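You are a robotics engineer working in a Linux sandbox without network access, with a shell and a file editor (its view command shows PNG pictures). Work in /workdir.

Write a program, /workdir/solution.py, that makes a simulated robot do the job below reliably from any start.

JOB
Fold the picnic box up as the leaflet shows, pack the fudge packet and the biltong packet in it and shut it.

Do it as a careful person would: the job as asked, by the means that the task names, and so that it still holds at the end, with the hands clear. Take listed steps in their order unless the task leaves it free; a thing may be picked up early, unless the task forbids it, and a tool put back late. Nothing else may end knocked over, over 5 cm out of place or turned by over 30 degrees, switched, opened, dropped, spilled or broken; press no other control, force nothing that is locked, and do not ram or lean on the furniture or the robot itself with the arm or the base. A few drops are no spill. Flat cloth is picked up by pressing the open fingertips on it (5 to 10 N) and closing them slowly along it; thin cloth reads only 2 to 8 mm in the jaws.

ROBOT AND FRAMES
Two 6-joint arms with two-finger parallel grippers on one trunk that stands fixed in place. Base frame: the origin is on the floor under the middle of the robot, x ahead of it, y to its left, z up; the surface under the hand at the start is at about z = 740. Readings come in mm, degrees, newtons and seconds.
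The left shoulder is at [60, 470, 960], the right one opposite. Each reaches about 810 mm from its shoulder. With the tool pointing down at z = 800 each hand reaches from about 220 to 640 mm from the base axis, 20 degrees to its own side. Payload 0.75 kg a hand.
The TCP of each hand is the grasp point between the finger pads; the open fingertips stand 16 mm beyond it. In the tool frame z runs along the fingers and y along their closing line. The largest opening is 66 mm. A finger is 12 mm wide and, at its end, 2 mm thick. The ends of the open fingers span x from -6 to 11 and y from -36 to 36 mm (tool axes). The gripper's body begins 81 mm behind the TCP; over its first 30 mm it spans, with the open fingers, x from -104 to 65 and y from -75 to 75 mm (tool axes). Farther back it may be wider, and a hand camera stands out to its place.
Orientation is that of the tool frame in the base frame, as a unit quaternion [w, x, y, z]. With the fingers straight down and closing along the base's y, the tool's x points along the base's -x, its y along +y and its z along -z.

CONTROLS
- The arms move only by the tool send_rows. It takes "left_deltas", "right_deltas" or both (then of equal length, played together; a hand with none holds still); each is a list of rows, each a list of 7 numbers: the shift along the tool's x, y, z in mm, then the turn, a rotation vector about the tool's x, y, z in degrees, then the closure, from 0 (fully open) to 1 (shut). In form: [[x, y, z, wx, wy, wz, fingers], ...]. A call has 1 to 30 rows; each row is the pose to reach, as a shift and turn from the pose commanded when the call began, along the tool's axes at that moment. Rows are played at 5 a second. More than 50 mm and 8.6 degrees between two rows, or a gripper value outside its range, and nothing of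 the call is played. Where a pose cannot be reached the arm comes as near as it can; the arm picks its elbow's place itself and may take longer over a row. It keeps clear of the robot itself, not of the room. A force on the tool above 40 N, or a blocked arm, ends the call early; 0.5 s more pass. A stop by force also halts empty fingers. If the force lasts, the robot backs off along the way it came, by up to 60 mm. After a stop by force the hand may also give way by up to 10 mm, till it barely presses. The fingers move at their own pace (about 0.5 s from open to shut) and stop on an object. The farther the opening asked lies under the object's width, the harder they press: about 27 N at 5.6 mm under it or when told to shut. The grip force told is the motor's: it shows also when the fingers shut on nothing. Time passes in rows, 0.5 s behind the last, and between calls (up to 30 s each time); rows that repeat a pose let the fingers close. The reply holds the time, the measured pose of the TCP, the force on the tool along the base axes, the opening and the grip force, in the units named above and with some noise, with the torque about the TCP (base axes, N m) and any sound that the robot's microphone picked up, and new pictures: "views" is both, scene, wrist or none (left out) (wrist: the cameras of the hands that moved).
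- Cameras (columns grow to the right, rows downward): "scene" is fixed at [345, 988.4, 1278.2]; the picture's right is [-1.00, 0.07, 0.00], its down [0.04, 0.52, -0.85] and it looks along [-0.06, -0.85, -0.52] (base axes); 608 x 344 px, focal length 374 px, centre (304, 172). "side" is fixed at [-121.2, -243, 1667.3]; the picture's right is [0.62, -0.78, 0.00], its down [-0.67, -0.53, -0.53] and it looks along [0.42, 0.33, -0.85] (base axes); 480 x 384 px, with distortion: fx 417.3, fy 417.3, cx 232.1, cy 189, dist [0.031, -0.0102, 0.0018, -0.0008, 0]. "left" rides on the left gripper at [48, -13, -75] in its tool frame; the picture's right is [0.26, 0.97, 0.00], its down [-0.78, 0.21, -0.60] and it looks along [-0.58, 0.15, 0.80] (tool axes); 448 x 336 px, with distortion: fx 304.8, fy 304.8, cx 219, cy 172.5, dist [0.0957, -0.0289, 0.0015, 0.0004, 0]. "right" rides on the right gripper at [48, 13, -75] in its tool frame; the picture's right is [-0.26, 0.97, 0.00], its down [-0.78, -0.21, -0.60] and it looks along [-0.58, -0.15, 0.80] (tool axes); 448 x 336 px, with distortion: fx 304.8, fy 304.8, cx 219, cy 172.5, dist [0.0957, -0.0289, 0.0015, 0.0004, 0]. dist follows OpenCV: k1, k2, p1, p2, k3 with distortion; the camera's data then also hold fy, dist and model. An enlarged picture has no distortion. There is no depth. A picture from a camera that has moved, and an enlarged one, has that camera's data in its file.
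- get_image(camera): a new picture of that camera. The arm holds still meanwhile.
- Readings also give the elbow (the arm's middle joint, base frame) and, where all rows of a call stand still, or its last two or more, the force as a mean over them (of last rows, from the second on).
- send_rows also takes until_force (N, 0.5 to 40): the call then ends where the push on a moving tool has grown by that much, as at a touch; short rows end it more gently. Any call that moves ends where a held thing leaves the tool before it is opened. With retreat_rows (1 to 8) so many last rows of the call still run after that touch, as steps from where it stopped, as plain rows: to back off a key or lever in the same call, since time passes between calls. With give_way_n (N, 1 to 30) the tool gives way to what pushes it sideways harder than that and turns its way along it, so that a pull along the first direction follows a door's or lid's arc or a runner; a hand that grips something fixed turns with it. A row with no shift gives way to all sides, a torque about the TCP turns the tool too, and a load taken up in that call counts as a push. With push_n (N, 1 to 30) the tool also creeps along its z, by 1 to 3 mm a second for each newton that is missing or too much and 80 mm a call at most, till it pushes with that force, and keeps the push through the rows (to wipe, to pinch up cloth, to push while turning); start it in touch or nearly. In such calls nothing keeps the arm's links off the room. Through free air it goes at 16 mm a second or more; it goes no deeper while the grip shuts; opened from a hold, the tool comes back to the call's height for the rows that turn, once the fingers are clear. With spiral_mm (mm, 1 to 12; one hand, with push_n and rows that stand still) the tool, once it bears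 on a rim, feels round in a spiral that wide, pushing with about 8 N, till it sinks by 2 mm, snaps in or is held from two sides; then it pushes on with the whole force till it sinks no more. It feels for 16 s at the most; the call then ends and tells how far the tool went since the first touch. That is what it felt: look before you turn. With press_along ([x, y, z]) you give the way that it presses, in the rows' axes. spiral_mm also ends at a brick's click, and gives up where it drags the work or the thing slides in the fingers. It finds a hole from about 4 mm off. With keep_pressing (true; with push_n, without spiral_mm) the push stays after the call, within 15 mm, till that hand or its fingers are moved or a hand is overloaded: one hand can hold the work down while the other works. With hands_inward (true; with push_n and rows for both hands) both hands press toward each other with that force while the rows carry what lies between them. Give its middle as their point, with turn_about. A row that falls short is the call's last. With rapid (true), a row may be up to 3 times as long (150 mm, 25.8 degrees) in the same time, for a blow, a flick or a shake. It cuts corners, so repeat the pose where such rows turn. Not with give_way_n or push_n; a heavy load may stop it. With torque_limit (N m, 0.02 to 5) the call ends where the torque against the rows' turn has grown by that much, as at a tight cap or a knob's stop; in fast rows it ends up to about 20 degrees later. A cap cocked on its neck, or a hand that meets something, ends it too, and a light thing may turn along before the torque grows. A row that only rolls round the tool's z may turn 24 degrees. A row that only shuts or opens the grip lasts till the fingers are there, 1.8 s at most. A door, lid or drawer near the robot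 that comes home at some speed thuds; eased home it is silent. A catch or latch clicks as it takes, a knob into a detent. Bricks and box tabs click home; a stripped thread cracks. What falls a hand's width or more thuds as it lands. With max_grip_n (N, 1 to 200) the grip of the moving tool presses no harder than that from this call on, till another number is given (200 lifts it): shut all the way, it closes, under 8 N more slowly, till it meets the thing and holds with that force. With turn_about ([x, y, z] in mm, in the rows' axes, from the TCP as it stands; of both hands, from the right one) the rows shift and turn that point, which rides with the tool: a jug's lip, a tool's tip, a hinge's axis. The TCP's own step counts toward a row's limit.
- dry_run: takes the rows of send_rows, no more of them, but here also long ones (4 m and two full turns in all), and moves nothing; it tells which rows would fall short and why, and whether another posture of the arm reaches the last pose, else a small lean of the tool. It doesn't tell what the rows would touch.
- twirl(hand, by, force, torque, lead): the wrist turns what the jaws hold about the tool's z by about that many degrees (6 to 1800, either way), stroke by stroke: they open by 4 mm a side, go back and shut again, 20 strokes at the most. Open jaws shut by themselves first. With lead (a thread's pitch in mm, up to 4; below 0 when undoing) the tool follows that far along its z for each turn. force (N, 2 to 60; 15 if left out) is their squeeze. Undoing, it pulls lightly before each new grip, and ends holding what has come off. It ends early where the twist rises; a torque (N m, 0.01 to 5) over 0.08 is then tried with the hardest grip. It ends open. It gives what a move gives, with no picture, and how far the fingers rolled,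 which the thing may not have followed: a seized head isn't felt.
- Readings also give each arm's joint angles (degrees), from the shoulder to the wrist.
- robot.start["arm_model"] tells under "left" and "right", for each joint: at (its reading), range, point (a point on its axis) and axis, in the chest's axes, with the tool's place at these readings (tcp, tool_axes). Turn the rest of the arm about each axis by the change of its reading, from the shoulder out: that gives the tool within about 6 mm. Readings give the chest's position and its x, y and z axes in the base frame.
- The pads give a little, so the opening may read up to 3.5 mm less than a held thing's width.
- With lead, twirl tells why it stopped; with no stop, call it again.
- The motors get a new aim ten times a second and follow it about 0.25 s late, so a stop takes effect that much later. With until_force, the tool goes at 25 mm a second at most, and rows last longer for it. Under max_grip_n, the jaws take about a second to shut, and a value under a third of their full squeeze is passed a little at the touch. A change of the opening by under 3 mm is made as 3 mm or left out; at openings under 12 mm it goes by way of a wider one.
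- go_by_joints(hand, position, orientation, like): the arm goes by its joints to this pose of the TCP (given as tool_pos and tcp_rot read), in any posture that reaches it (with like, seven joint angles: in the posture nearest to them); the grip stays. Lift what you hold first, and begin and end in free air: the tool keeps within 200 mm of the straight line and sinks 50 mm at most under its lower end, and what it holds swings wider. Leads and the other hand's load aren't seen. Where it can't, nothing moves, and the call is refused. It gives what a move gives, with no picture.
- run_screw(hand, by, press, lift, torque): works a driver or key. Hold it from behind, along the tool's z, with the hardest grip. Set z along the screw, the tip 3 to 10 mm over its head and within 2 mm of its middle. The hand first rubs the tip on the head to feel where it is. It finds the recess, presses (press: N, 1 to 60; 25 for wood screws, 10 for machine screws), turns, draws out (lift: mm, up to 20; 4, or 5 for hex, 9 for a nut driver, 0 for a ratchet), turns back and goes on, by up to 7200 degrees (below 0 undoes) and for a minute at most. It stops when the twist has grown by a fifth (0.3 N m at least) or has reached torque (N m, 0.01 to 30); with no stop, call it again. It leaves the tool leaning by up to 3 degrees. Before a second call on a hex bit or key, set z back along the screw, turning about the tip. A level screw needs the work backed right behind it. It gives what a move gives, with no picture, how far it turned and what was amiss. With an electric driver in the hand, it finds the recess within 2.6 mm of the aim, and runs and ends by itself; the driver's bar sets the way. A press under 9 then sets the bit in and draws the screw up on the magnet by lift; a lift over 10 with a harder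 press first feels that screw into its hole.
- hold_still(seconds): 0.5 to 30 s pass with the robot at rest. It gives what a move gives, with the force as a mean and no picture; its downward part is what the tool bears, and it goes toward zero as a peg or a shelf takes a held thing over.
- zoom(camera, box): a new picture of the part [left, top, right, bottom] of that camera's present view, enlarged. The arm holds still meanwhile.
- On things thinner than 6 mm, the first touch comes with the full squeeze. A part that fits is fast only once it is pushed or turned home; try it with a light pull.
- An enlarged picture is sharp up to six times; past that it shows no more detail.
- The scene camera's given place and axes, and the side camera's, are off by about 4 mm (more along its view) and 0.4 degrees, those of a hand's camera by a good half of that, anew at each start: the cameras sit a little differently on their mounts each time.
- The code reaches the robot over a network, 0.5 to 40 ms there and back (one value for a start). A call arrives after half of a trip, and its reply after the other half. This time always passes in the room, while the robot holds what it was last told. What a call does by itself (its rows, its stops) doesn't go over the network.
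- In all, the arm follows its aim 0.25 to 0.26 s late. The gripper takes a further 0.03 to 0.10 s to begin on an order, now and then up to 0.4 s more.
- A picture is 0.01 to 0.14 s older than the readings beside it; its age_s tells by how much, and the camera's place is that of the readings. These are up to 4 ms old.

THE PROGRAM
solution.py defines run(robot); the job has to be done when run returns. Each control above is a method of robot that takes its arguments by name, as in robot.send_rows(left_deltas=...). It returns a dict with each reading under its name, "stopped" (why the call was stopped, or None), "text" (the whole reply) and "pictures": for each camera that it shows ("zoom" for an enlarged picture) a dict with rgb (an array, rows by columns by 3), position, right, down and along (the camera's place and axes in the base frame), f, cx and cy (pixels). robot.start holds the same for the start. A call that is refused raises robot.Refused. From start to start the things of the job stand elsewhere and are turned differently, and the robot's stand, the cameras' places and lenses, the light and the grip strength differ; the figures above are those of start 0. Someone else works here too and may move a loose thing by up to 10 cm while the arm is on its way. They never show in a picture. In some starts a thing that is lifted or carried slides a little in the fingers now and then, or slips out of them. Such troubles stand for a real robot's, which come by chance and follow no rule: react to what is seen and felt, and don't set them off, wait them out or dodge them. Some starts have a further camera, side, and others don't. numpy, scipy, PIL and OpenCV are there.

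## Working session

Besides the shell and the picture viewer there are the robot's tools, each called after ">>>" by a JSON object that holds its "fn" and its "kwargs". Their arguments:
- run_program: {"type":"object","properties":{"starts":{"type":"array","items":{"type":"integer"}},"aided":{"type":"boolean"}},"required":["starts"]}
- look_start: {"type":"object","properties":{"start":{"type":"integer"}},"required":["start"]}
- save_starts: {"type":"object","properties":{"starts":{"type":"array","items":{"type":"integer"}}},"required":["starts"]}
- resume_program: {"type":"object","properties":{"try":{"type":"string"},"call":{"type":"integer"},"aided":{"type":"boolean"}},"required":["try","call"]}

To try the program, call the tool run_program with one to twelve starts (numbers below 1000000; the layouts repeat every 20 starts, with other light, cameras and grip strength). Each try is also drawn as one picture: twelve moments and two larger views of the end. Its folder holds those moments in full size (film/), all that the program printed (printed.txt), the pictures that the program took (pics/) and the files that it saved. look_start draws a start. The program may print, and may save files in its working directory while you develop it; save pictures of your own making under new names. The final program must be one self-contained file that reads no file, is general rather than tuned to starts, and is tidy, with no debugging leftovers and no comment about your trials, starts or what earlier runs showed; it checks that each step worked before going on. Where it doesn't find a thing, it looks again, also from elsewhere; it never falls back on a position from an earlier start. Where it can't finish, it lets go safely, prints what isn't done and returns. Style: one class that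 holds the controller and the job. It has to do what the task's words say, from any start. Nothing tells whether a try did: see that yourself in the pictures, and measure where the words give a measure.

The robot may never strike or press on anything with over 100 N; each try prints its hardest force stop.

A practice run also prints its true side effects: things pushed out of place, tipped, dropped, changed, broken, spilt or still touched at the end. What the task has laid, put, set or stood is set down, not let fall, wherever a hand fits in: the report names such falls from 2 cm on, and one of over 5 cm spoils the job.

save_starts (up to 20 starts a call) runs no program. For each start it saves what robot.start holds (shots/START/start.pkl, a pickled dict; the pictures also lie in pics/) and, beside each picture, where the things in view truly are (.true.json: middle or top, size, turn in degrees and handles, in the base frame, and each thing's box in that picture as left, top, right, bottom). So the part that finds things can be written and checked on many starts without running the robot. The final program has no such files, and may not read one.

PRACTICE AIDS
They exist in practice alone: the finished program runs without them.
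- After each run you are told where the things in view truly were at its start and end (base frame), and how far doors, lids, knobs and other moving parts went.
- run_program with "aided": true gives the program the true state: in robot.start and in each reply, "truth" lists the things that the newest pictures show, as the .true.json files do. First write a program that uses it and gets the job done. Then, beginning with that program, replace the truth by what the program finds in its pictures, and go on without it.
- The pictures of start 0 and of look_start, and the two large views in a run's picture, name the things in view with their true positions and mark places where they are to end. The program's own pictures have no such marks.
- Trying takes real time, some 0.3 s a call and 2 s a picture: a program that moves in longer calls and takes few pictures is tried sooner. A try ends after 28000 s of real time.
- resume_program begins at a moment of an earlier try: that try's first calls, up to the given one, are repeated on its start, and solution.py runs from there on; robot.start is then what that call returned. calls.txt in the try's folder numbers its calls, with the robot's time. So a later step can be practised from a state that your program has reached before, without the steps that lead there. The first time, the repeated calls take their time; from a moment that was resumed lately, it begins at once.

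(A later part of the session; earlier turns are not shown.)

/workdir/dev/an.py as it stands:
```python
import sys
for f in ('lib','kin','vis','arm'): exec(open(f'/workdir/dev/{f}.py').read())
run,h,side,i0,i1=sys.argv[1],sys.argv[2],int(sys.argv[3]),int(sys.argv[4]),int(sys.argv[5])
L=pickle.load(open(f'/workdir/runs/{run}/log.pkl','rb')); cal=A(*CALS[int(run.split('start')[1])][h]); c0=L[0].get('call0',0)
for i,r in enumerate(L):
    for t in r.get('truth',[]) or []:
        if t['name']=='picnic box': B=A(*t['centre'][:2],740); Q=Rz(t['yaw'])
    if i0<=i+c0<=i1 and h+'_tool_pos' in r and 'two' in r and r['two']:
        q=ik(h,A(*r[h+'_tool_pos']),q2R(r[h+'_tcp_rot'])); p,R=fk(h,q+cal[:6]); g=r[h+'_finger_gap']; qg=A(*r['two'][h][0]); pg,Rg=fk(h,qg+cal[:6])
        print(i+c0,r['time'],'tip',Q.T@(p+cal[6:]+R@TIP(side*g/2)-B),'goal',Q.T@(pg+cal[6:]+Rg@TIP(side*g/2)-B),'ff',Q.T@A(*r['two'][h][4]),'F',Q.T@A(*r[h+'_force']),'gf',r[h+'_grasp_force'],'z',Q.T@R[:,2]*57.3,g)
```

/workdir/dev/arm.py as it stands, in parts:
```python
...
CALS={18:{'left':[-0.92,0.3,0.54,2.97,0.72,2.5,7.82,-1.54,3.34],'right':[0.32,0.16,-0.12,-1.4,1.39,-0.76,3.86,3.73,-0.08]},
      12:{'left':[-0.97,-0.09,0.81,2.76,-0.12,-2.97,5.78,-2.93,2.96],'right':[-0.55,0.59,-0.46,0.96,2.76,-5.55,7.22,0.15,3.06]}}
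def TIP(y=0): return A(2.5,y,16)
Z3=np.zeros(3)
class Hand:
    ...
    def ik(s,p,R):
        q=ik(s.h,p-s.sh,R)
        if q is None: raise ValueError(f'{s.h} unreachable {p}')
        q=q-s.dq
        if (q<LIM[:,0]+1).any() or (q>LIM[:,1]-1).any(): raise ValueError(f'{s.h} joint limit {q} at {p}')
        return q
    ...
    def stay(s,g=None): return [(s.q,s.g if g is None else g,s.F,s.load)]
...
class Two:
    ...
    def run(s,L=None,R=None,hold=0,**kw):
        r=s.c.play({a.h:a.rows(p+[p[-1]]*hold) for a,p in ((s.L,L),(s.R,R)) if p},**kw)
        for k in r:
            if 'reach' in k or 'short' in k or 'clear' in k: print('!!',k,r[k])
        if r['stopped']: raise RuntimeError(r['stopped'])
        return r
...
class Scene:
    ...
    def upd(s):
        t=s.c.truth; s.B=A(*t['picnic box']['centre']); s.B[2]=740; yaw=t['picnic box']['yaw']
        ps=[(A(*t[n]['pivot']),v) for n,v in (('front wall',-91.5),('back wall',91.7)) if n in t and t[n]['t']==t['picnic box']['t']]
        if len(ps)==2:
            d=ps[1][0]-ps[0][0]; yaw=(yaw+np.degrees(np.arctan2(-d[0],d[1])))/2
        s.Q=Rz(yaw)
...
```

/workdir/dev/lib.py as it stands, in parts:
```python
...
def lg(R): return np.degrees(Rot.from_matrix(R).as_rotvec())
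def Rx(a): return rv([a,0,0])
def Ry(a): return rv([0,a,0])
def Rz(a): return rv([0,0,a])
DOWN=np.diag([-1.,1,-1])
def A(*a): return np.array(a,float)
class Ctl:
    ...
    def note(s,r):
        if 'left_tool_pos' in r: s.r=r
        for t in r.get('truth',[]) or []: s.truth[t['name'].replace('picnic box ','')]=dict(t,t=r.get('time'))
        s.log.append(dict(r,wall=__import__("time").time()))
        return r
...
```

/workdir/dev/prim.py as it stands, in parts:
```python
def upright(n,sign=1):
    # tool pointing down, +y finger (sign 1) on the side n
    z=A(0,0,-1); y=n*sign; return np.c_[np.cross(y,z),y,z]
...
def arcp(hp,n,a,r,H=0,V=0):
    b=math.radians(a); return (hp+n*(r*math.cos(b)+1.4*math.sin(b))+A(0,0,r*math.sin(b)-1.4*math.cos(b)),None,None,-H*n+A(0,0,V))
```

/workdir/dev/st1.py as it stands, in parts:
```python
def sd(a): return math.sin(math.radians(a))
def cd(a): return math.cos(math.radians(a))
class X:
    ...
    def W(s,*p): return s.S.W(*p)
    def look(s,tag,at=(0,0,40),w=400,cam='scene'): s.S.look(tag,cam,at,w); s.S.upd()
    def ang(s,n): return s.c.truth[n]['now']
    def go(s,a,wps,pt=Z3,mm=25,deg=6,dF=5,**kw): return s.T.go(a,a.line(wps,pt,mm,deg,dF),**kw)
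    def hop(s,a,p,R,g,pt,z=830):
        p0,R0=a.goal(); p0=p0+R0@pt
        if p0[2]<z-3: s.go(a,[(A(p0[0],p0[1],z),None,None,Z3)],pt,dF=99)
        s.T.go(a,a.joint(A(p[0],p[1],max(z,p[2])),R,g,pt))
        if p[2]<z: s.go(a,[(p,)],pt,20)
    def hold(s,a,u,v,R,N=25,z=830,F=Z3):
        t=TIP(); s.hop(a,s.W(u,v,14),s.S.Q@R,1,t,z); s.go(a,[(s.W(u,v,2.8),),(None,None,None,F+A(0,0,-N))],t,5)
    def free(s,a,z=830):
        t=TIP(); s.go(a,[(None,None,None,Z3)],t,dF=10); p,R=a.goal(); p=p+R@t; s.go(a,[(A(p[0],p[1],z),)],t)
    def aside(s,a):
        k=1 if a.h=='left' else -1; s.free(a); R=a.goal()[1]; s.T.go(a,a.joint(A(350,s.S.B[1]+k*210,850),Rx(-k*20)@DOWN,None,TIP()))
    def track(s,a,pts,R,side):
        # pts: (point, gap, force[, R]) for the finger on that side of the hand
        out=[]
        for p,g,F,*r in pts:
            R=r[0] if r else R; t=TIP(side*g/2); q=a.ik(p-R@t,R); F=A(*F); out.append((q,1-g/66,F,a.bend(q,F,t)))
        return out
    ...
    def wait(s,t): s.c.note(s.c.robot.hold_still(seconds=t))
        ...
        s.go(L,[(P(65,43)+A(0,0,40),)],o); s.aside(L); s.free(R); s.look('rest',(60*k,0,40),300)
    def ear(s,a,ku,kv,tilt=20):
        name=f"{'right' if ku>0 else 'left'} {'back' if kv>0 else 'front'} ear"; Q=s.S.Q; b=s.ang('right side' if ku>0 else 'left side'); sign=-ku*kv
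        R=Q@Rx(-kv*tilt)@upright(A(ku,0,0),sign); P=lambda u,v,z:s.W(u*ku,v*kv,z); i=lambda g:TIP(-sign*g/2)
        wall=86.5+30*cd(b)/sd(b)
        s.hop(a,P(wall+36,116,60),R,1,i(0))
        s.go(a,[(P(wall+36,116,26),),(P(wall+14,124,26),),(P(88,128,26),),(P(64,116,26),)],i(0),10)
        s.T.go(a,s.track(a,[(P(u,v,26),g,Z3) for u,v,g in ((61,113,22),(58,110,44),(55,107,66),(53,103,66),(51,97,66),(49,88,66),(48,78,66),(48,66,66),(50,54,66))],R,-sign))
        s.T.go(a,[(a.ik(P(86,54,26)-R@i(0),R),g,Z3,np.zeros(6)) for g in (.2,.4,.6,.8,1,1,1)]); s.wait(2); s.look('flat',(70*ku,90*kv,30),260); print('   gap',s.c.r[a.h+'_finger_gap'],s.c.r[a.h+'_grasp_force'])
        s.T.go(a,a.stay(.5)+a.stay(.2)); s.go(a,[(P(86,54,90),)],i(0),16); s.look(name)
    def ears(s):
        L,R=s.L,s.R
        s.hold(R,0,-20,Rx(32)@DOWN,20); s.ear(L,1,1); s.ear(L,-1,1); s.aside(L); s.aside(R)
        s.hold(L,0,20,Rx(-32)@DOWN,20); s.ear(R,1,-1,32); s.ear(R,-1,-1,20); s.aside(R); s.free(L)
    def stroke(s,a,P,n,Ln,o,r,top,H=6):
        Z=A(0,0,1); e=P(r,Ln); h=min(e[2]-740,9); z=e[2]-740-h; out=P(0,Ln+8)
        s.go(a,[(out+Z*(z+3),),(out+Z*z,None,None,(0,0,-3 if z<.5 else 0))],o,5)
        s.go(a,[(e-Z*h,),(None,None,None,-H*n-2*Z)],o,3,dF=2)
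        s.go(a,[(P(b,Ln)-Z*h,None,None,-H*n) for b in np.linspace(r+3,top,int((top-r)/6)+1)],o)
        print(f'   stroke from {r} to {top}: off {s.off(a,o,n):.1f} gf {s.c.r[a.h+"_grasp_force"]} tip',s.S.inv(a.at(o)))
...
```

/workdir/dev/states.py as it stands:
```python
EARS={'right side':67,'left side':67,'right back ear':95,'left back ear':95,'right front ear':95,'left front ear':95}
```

View /workdir/dev/m.png

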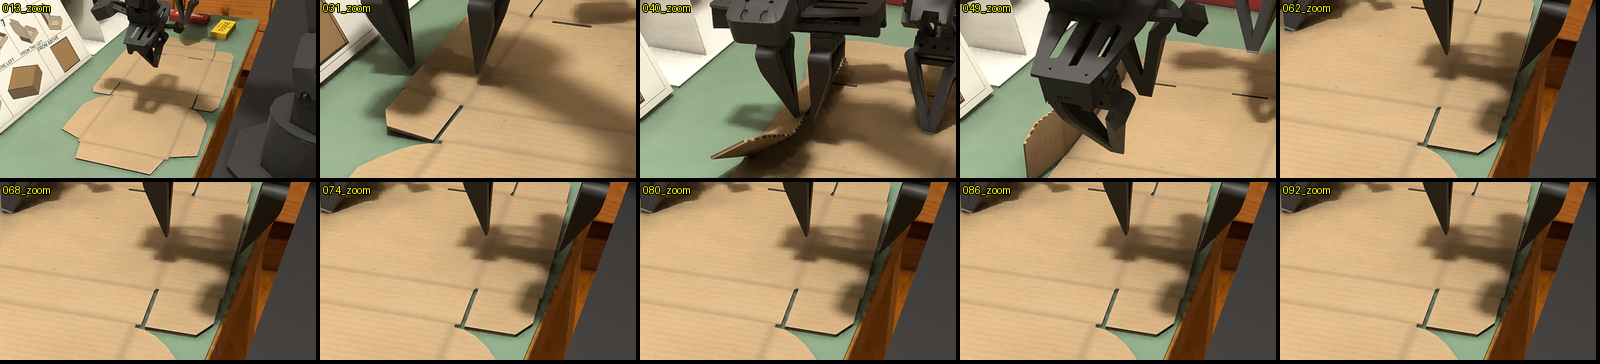

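```bash
cd /workdir; python3 dev/an.py 030_start12 left -1 20 24; python3 dev/an.py 030_start12 left 1 44 54; cat runs/030_start12/calls.txt | sed -n 44,50p | cut -c1-300
```

```text
20 28.8 tip [147.3  41.4   7.3] goal [146.6  41.4   9. ] ff [0. 0. 0.] F [0.3 0.1 1.1] gf 0.1 z [ -3.6   0.5 -57.2] 57.4
21 29.9 tip [146.9  41.8   0.2] goal [146.4  41.4   0. ] ff [ 0.  0. -3.] F [-0.7  1.7 10.6] gf 0.0 z [ -3.8   0.5 -57.2] 57.0
22 31.8 tip [139.6  43.2   0.6] goal [139.5  41.4  -0. ] ff [-6.  0. -2.] F [ 9.5 -2.   1.2] gf 4.2 z [ -3.9   0.5 -57.2] 59.2
23 33.7 tip [107.5  29.2  28.5] goal [128.   40.4  34.5] ff [-6.  0.  0.] F [ 3.5 -4.5 -2.2] gf 0.0 z [ -5.4   1.5 -57. ] 57.4
24 35.3 tip [149.4  45.    7.2] goal [149.5  40.3  10. ] ff [0. 0. 0.] F [-5.8  2.6  1. ] gf 0.0 z [ -4.    0.7 -57.2] 57.4
44 73.9 tip [-145.3   46.5   88.4] goal [-145.6   43.2   90. ] ff [0. 0. 0.] F [-0.6  2.6 -0.4] gf 0.1 z [  4.7   0.5 -57.1] 58.1
45 75.4 tip [-144.    42.2   10.3] goal [-145.6   43.2    9. ] ff [0. 0. 0.] F [ 0.4 -1.6  3.1] gf 0.0 z [  5.   -0.2 -57.1] 58.1
46 76.1 tip [-144.    42.1   10.3] goal [-145.6   43.2   -0. ] ff [ 0.  0. -3.] F [ 0.6 -0.7  3.8] gf 0.0 z [  5.   -0.3 -57.1] 58.1
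47 78.0 tip [-118.2   45.6   11. ] goal [-137.6   43.2   -0. ] ff [ 6. -0. -2.] F [-0.9  0.2 -1.5] gf 0.0 z [  5.2  -0.5 -57.1] 58.1
48 80.0 tip [-107.1   46.6   48.1] goal [-126.    43.1   34.5] ff [ 6. -0.  0.] F [-0.1  0.2 -2.9] gf 0.0 z [  5.7  -0.8 -57. ] 58.1
49 81.5 tip [-143.5   40.9   22.4] goal [-147.6   43.2   10. ] ff [0. 0. 0.] F [ 1.1 -1.2  1. ] gf 0.1 z [  5.   -0.6 -57.1] 58.1
51 82.6 tip [-144.1   40.1   10.7] goal [-147.8   42.1   -0. ] ff [ 0.  0. -3.] F [1.4 0.  2.4] gf 0.1 z [  5.   -0.8 -57.1] 58.1
52 84.7 tip [-120.8   43.2   12.4] goal [-139.8   42.1   -0. ] ff [ 6. -0. -2.] F [ 0.3 -0.6 -2. ] gf 0.1 z [  5.6  -0.9 -57. ] 58.1
53 86.6 tip [-108.8   45.4   47.1] goal [-127.2   42.    34.5] ff [ 6. -0.  0.] F [-1.1  0.4 -2.4] gf 0.0 z [  5.5  -0.7 -57. ] 58.1
54 88.1 tip [-144.6   39.6   22.4] goal [-148.8   42.    10. ] ff [0. 0. 0.] F [ 0.8 -0.7  1.4] gf 0.1 z [  5.   -0.7 -57.1] 58.1
44 73.9 s send_rows
45 75.4 s send_rows
46 76.1 s send_rows
47 78.0 s send_rows
48 80.0 s send_rows
49 81.5 s send_rows
50 81.5 s zoom
```

View /workdir/runs/030_start12/pics/062_zoom.png

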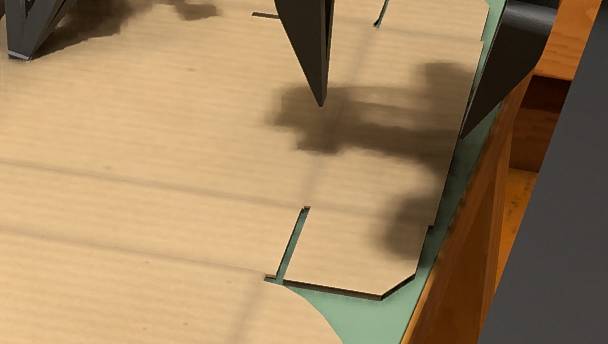

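```bash
cd /workdir; python3 - <<'E'
s=open('dev/arm.py').read()
s=s.replace("if 'reach' in k or 'short' in k or 'clear' in k: print('!!',k,r[k])","if 'reach' in k or 'short' in k or 'clear' in k: raise RuntimeError(f'{k} {r[k]}')")
open('dev/arm.py','w').write(s)
s=open('dev/st1.py').read()
s+='''    def limit(s,a,R,g,pt,y,z=740):
        # nearest x that the point can take
        p0,R0=s.c.cmd[a.h]; lo,hi=170,290
        while hi-lo>2:
            x=(lo+hi)/2; rows=[[float(v) for v in (*(R0.T@(A(*P)-R@pt-p0)),*lg(R0.T@R),g)] for P in ((330,y,860),(330,y,z),(x,y,z))]
            r=s.c.note(s.c.robot.dry_run(**{a.h+'_deltas':rows}))
            if any('short' in k for k in r): lo=x
            else: hi=x
        return hi
    def side2(s,k,top=145,t=10):
        name='right side' if k>0 else 'left side'; L,R=s.L,s.R; Q=s.S.Q; n=Q@A(k,0,0); Z=A(0,0,1)
        s.hold(R,-60*k,0,Rx(35)@DOWN if k>0 else Rz(-15)@Rx(42)@Rz(15)@DOWN,F=3*n); hp=lambda:s.W(86.5*k,15,1.4); P=lambda b,r:arcp(hp(),n,b,r)[0]; N=lambda b:-n*sd(b)+A(0,0,cd(b))
        o=A(8,0,16); Rh=Q@Rz(180)@DOWN
        s.hop(L,P(0,61)+Z*9,Rh,1,o)
        for i in range(4):
            r=s.ang(name)
            if r>6: break
            s.stroke(L,P,n,53.2,o,r,40); s.look('up',(86*k,15,20),200)
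            s.go(L,[(P(24,53),None,None,-2*n),(P(12,57),None,None,Z3),(P(0,63)+Z*10,)],o,8,dF=3); s.look('lift',(86*k,15,20),200)
        else: raise RuntimeError('no lift')
        s.stroke(L,P,n,53.2,o,r,60); s.look('60',(86*k,15,20),200)
        s.go(L,[(P(b,r),None,None,-H*n) for b,r,H in ((72,45,5),(85,42,4),(100,42,4))]+[(P(b,43),None,None,F*N(b)) for b,F in ((112,4),(122,4.5),(133,5),(139,6),(145,7))],o)
        s.wait(t); s.look(f'over {top} {t}',(60*k,0,40),300)
        s.go(L,[(P(b,43),None,None,F*N(b)) for b,F in ((135,3),(120,1),(105,0),(90,0),(75,0),(65,0))]+[(P(65,43)+Z*40,)],o); s.aside(L); s.free(R); s.look('rest',(60*k,0,40),300)
'''
s=s.replace("s.hop(a,P(wall+36,116,60),R,1,i(0))","R0=Q@Ry(15*(ku<0))@Q.T@R; s.hop(a,P(wall+28,118,60),R0,1,i(0))").replace("[(P(wall+36,116,26),),(P(wall+14,124,26),),(P(88,128,26),),(P(64,116,26),)]","[(P(wall+28,118,26),),(P(wall+12,124,26),),(P(88,128,26),),(P(64,116,26),R)]")
open('dev/st1.py','w').write(s)
E
cat > dev/e20.py <<'E'
def main(c,robot):
    x=X(c,CALS[12]); L,R=x.L,x.R
    if not globals().get('LOCAL'):
        x.S.upd()
        for tag,a,Rr,g,pt,z in (('L side-face',L,Rz(180)@DOWN,1,A(8,0,16),740),('L side-face cam to robot',L,DOWN,1,A(-2.5,0,16),740),('L open',L,upright(A(-1,0,0),1),0,TIP(33),740),('L ear',L,Ry(15)@Rx(-20)@upright(A(-1,0,0),1),1,TIP(),766),('L ear0',L,Rx(-20)@upright(A(-1,0,0),1),0,TIP(),766)):
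            print(tag,x.limit(a,Rr,g,pt,150,z))
    else: x.aside(L)
    x.side2(-1); x.ears()
E
cat >> dev/states.py <<'E'
S1={'right side':86,'right back ear':-11,'right front ear':-11}
E
dev/loc "12,box=(372,96,3),ang=S1" dev/prim.py dev/st1.py dev/e20.py | cut -c1-150; dev/rs 030_start12 40 dev/arm.py dev/prim.py dev/st1.py dev/e20.py
```

```text
   stroke from 0.2 to 40: off -2.9 gf 0.0 tip [-125.3   16.    37.2]
[12] up t=23.0 rs:86 ls:44 rbe:-11 rfe:-11 [371.9, 96.3, 741.3] 3.1 0
[14] lift t=24.5 rs:86 ls:15 rbe:-11 rfe:-11 [371.9, 96.3, 741.3] 3.1 0
   stroke from 15.0 to 60: off -8.0 gf 0.0 tip [-106.3   14.    42.9]
[18] 60 t=29.6 rs:86 ls:72 rbe:-11 rfe:-11 [372.1, 96.4, 741.3] 3.1 0
[21] over 145 10 t=41.7 rs:86 ls:143 rbe:-11 lbe:-15 rfe:-11 lfe:-15 [372.9, 96.6, 741.3] 3.2 0
[28] rest t=54.1 rs:86 ls:85 rbe:-11 rfe:-11 [372.6, 96.9, 741.4] 3.1 0
[38] flat t=71.9 rs:90 ls:85 rbe:175 rfe:-11 [372.5, 97.0, 741.3] 3.2 0
   gap 5.1 24.6
[41] right back ear t=74.3 rs:86 ls:85 rbe:95 rfe:-11 [372.5, 97.0, 741.3] 3.2 0
[48] flat t=86.0 rs:86 ls:85 rbe:95 lbe:4 rfe:-11 [401.3, 74.0, 741.3] 3.9 0
   gap 0 0.0
[51] left back ear t=88.4 rs:86 ls:85 rbe:95 lbe:4 rfe:-11 [401.2, 74.2, 741.3] 3.9 0
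[67] flat t=116.2 rs:89 ls:85 rbe:95 lbe:4 rfe:175 [393.8, 81.3, 741.3] 3.8 0
   gap 5.0 23.9
[70] right front ear t=118.6 rs:86 ls:85 rbe:95 lbe:4 rfe:95 [393.8, 81.3, 741.3] 3.8 0
[77] flat t=130.5 rs:86 ls:85 rbe:95 lbe:4 rfe:95 lfe:3 [422.2, 109.6, 741.3] 5.3 0
   gap 0.0 0.0
[80] left front ear t=132.9 rs:86 ls:85 rbe:95 lbe:4 rfe:95 lfe:3 [421.9, 109.2, 741.3] 5.4 0
25.3s real, 140s sim, peak 44 {}
near {'right rail|leaflet2': (11, 63)}
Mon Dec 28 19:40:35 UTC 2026
```

```bash
cd /workdir; python3 - <<'E'
s=open('dev/st1.py').read()
a=s.index("    def ear("); b=s.index("    def ears(")
s=s[:a]+'''    def ear(s,a,ku,kv,tilt=20):
        name=f"{'right' if ku>0 else 'left'} {'back' if kv>0 else 'front'} ear"; Q=s.S.Q; sign=-ku*kv
        R=Q@Rx(-kv*tilt)@upright(A(ku,0,0),sign); R0=Q@Rx(-kv*tilt)@Ry(5*ku)@upright(A(ku,0,0),sign); P=lambda u,v,z:s.W(u*ku,v*kv,z); o=TIP(sign*22.5)
        s.hop(a,P(116,124,62),R0,1-45/66,o)
        s.go(a,[(P(116,124,15),),(P(88,126,15),),(P(75,122,15),),(P(64,113,16),),(P(57,100,18),R),(P(55,84,22),)],o,9)
        s.T.go(a,s.track(a,[(P(55,84,22),g,Z3) for g in (34,23,13,13)],R,sign)+s.track(a,[(P(u,v,24),g,Z3) for u,v,g in ((45,92,13),(48,100,13),(50,104,26),(51,105,40),(52,105,54),(52,105,66),(52,103,66),(51,97,66),(49,88,66),(48,78,66),(48,66,66),(50,54,66))],R,-sign))
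        s.T.go(a,[(a.ik(P(87,54,24)-R@TIP(),R),g,Z3,np.zeros(6)) for g in (.2,.4,.6,.8,1,1,1)]); s.wait(2); s.look('flat',(70*ku,90*kv,30),260); print('   gap',s.c.r[a.h+'_finger_gap'],s.c.r[a.h+'_grasp_force'])
        s.T.go(a,a.stay(.6)+a.stay(.3)); s.go(a,[(P(87,54,90),)],TIP(),16); s.look(name)
'''+s[b:]
open('dev/st1.py','w').write(s)
E
dev/loc "12,box=(372,96,3),ang=S1" dev/prim.py dev/st1.py dev/e20.py | cut -c1-150 | tail -14; dev/rs 030_start12 40 dev/arm.py dev/prim.py dev/st1.py dev/e20.py
```

```text
[38] flat t=74.7 rs:90 ls:85 rbe:175 rfe:-11 [372.8, 96.9, 741.3] 3.1 0
   gap 5.2 24.7
[41] right back ear t=77.1 rs:86 ls:85 rbe:95 rfe:-11 [372.8, 96.9, 741.3] 3.1 0
[48] flat t=91.6 rs:86 ls:90 rbe:95 lbe:175 rfe:-11 [372.8, 96.6, 741.3] 3.1 0
   gap 5.2 24.7
[51] left back ear t=94.0 rs:86 ls:85 rbe:95 lbe:95 rfe:-11 [372.8, 96.5, 741.3] 3.2 0
[67] flat t=124.2 rs:90 ls:85 rbe:95 lbe:95 rfe:175 [372.9, 97.2, 741.3] 3.3 0
   gap 5.1 24.4
[70] right front ear t=126.6 rs:86 ls:85 rbe:95 lbe:95 rfe:95 [372.9, 97.3, 741.3] 3.4 0
[77] flat t=141.1 rs:86 ls:90 rbe:95 lbe:95 rfe:95 lfe:175 [372.9, 97.9, 741.3] 3.5 0
   gap 5.1 24.4
[80] left front ear t=143.5 rs:86 ls:85 rbe:95 lbe:95 rfe:95 lfe:95 [372.9, 98.1, 741.3] 3.5 0
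29.5s real, 151s sim, peak 31 {}
near {}
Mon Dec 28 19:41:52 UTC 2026
```

```bash
cd /workdir; ls runs | tail -2; tail -22 solution.py | head -14; sed -n 38,42p runs/030_start12/calls.txt
```

```text
029_start12
030_start12
            s.stroke(L,P,n,53.2,o,r,40); s.look('up',(86*k,15,20),200)
            s.go(L,[(P(24,53),None,None,-2*n),(P(12,57),None,None,Z3),(P(0,63)+Z*10,)],o,8,dF=3); s.look('lift',(86*k,15,20),200)
        else: raise RuntimeError('no lift')
        s.stroke(L,P,n,53.2,o,r,60); s.look('60',(86*k,15,20),200)
        s.go(L,[(P(b,r),None,None,-H*n) for b,r,H in ((72,45,5),(85,42,4),(100,42,4))]+[(P(b,43),None,None,F*N(b)) for b,F in ((112,4),(122,4.5),(133,5),(139,6),(145,7))],o)
        s.wait(t); s.look(f'over {top} {t}',(60*k,0,40),300)
        s.go(L,[(P(b,43),None,None,F*N(b)) for b,F in ((135,3),(120,1),(105,0),(90,0),(75,0),(65,0))]+[(P(65,43)+Z*40,)],o); s.aside(L); s.free(R); s.look('rest',(60*k,0,40),300)
def main(c,robot):
    x=X(c,CALS[12]); L,R=x.L,x.R
    if not globals().get('LOCAL'):
        x.S.upd()
        for tag,a,Rr,g,pt,z in (('L side-face',L,Rz(180)@DOWN,1,A(8,0,16),740),('L side-face cam to robot',L,DOWN,1,A(-2.5,0,16),740),('L open',L,upright(A(-1,0,0),1),0,TIP(33),740),('L ear',L,Ry(15)@Rx(-20)@upright(A(-1,0,0),1),1,TIP(),766),('L ear0',L,Rx(-20)@upright(A(-1,0,0),1),0,TIP(),766)):
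            print(tag,x.limit(a,Rr,g,pt,150,z))
    else: x.aside(L)
38 63.4 s send_rows
39 64.7 s send_rows
40 64.8 s zoom
41 66.2 s send_rows
42 67.5 s send_rows
```

>>> {"fn": "resume_program", "kwargs": {"try": "030_start12", "call": 40, "aided": true}}

```text
start 12: the program ran to its end; ended at 104 s after 59 calls; force stops 0; side effects: picnic is still touched; picture: runs/031_start12/film.png
truly, at the start (base frame, mm): picnic box middle [375.0, 124.0, 741.0], turned 8.0 degrees; fudge packet middle [304.0, -193.0, 751.0], turned -94.0 degrees; picnic box inside top [375.0, 126.0, 743.0], turned 8.0 degrees; biltong packet middle [424.0, -258.0, 751.0], turned 177.0 degrees; picnic box left side middle [263.0, 109.0, 741.0], turned to 0.0 degrees (shut 90.0, open 0.0); picnic box front wall middle [391.0, 7.0, 741.0], turned to -0.0 degrees (shut 90.0, open 0.0); picnic box left front ear middle [279.0, -7.0, 741.0], turned to -0.0 degrees (shut 90.0, open 0.0); picnic box wall top middle [395.0, -22.0, 741.0], turned to -0.0 degrees (shut 90.0, open 0.0); picnic box inner wall middle [399.0, -52.0, 741.0], turned to -0.0 degrees (shut 90.0, open 0.0); picnic box right side middle [487.0, 140.0, 741.0], turned to 0.0 degrees (shut 90.0, open 0.0); picnic box back wall middle [359.0, 242.0, 741.0], turned to -0.0 degrees (shut 90.0, open 0.0); picnic box right front ear middle [503.0, 23.0, 741.0], turned to -0.0 degrees (shut 90.0, open 0.0); picnic box left back ear middle [247.0, 225.0, 741.0], turned to 0.0 degrees (shut 90.0, open 0.0); picnic box right back ear middle [471.0, 256.0, 741.0], turned to 0.0 degrees (shut 90.0, open 0.0); picnic box lid middle [344.0, 354.0, 741.0], turned to 0.0 degrees (shut 90.0, open 0.0); soap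 mould leaflet middle [676.0, -126.0, 873.0], turned 90.0 degrees
truly, at the end (base frame, mm): picnic box middle [374.0, 98.0, 741.0], turned 4.0 degrees; fudge packet middle [304.0, -193.0, 751.0], turned -94.0 degrees; picnic box inside top [374.0, 100.0, 743.0], turned 4.0 degrees; biltong packet middle [424.0, -258.0, 751.0], turned 177.0 degrees; picnic box right side middle [462.0, 105.0, 768.0], turned to 86.1 degrees (shut 90.0, open 0.0); picnic box left side middle [261.0, 90.0, 742.0], turned to 0.8 degrees (shut 90.0, open 0.0); picnic box right front ear middle [476.0, -12.0, 768.0], turned to -10.9 degrees (shut 90.0, open 0.0); picnic box left back ear middle [253.0, 208.0, 742.0], turned to 0.1 degrees (shut 90.0, open 0.0); picnic box front wall middle [383.0, -20.0, 742.0], turned to 0.1 degrees (shut 90.0, open 0.0); picnic box right back ear middle [459.0, 222.0, 768.0], turned to -10.9 degrees (shut 90.0, open 0.0); picnic box left front ear middle [270.0, -27.0, 742.0], turned to 0.0 degrees (shut 90.0, open 0.0); picnic box back wall middle [366.0, 216.0, 742.0], turned to 0.0 degrees (shut 90.0, open 0.0); picnic box wall top middle [385.0, -49.0, 742.0], turned to 0.1 degrees (shut 90.0, open 0.0); picnic box inner wall middle [387.0, -79.0, 742.0], turned to -0.0 degrees (shut 90.0, open 0.0); picnic box left lid wing middle [255.0, 325.0, 742.0], turned to 0.0 degrees (shut 90.0, open 0.0); picnic box right lid wing middle [460.0, 340.0, 742.0], turned to 0.0 degrees (shut 90.0, open 0.0)
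truly, parts that move: picnic box left side turns from 90 (shut) to 0 (open) degrees: 0 at the start, 0 to 0.8 on the way, 0.8 at the end; picnic box front wall turns from 90 (shut) to 0 (open) degrees: -0 at the start, -0 to 0.1 on the way, 0.1 at the end; picnic box left front ear turns from 90 (shut) to 0 (open) degrees: -0 at the start, -0 to -0 on the way, 0 at the end; picnic box wall top turns from 90 (shut) to 0 (open) degrees: -0 at the start, -0 to 0.1 on the way, 0.1 at the end; picnic box inner wall turns from 90 (shut) to 0 (open) degrees: -0 at the start, -0 to -0 on the way, -0 at the end; picnic box right side turns from 90 (shut) to 0 (open) degrees: 0 at the start, 0 to 145.7 on the way, 86.1 at the end; picnic box back wall turns from 90 (shut) to 0 (open) degrees: -0 at the start, -0 to -0 on the way, 0 at the end; picnic box right front ear turns from 90 (shut) to 0 (open) degrees: -0 at the start, -26.3 to -0 on the way, -10.9 at the end
```

```bash
cd /workdir; dev/show 4 0.62 | cut -c1-170
```

```text
L side-face 290
L side-face cam to robot 290
L open 192.5
L ear 211.25
L ear0 226.25
   stroke from 0.0 to 40: off -20.8 gf 19.5 tip [-107.3   21.3   36.6]
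[79] up t=82.9 ls:1 rs:86 rfe:-11 rbe:-11 [373.0, 99.0, 741.0] 4.0 0
[81] lift t=84.5 ls:1 rs:86 rfe:-11 rbe:-11 [373.0, 99.0, 741.0] 4.0 0
   stroke from 0.7 to 40: off -20.6 gf 19.7 tip [-107.5   21.    35.2]
[85] up t=89.5 rs:86 rfe:-11 rbe:-11 [373.0, 99.0, 741.0] 4.0 0
[87] lift t=91.0 rs:86 rfe:-11 rbe:-11 [373.0, 99.0, 741.0] 4.0 0
   stroke from 0.2 to 40: off -20.6 gf 19.6 tip [-107.5   20.7   35.6]
[91] up t=96.0 ls:1 rs:86 rfe:-11 rbe:-11 [374.0, 99.0, 741.0] 4.0 0
[93] lift t=97.5 ls:1 rs:86 rfe:-11 rbe:-11 [374.0, 99.0, 741.0] 4.0 0
   stroke from 0.7 to 40: off -19.9 gf 20.0 tip [-108.2   21.3   35.5]
[97] up t=102.5 ls:1 rs:86 rfe:-11 rbe:-11 [374.0, 98.0, 741.0] 4.0 0
[99] lift t=104.1 ls:1 rs:86 rfe:-11 rbe:-11 [374.0, 98.0, 741.0] 4.0 0
Traceback (most recent call last):
  File "solution.py", line 483, in run
    try: main(c,robot)
         ~~~~^^^^^^^^^
  File "solution.py", line 478, in main
    x.side2(-1); x.ears()
    ~~~~~~~^^^^
  File "solution.py", line 466, in side2
    else: raise RuntimeError('no lift')
          ^^^^^^^^^^^^^^^^^^^^^^^^^^^^^
RuntimeError: no lift
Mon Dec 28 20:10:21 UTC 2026
```

View /workdir/dev/m.png

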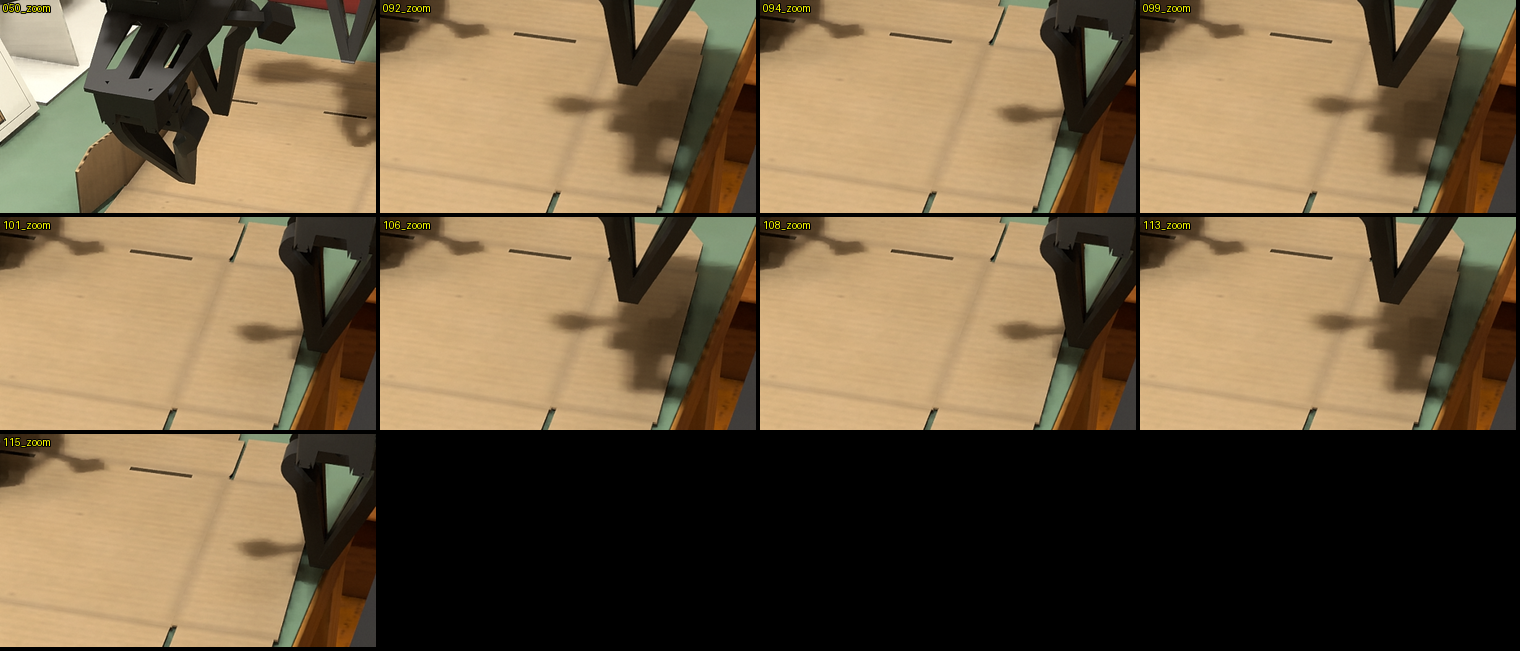

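```bash
cd /workdir; ls; ls dev; wc -l dev/*.py; ls runs | tail -5
```

```text
__pycache__
dev
pics
runs
shots
solution.py
start0
_st.py
an.py
arm.py
ba.py
blank.png
blank_raw.png
cal.py
e1.py
e10.py
e11.py
e12.py
e13.py
e14.py
e15.py
e16.py
e17.py
e18.py
e19.py
e2.py
e20.py
e3.py
e4.py
e5.py
e6.py
e7.py
e8.py
e9.py
geo.py
kin.py
lib.py
loc
m.png
m2.png
mk
mont.py
prim.py
rs
scene0.png
scene12.png
scene18.png
scene6.png
show
sim.py
st1.py
states.py
stiff.py
summ.py
t.py
tail.py
vis.py
    1 dev/_st.py
   10 dev/an.py
   99 dev/arm.py
   38 dev/ba.py
   32 dev/cal.py
   23 dev/e1.py
   15 dev/e10.py
   10 dev/e11.py
   25 dev/e12.py
   37 dev/e13.py
   17 dev/e14.py
   45 dev/e15.py
    4 dev/e16.py
   22 dev/e17.py
    4 dev/e18.py
    7 dev/e19.py
   28 dev/e2.py
    8 dev/e20.py
   20 dev/e3.py
   25 dev/e4.py
   20 dev/e5.py
   18 dev/e6.py
   17 dev/e7.py
   12 dev/e8.py
   10 dev/e9.py
   42 dev/geo.py
   36 dev/kin.py
   91 dev/lib.py
   16 dev/mont.py
   23 dev/prim.py
  165 dev/sim.py
  129 dev/st1.py
    2 dev/states.py
   11 dev/stiff.py
   17 dev/summ.py
   20 dev/t.py
    7 dev/tail.py
   91 dev/vis.py
 1197 total
027_start12
028_start12
029_start12
030_start12
031_start12
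```

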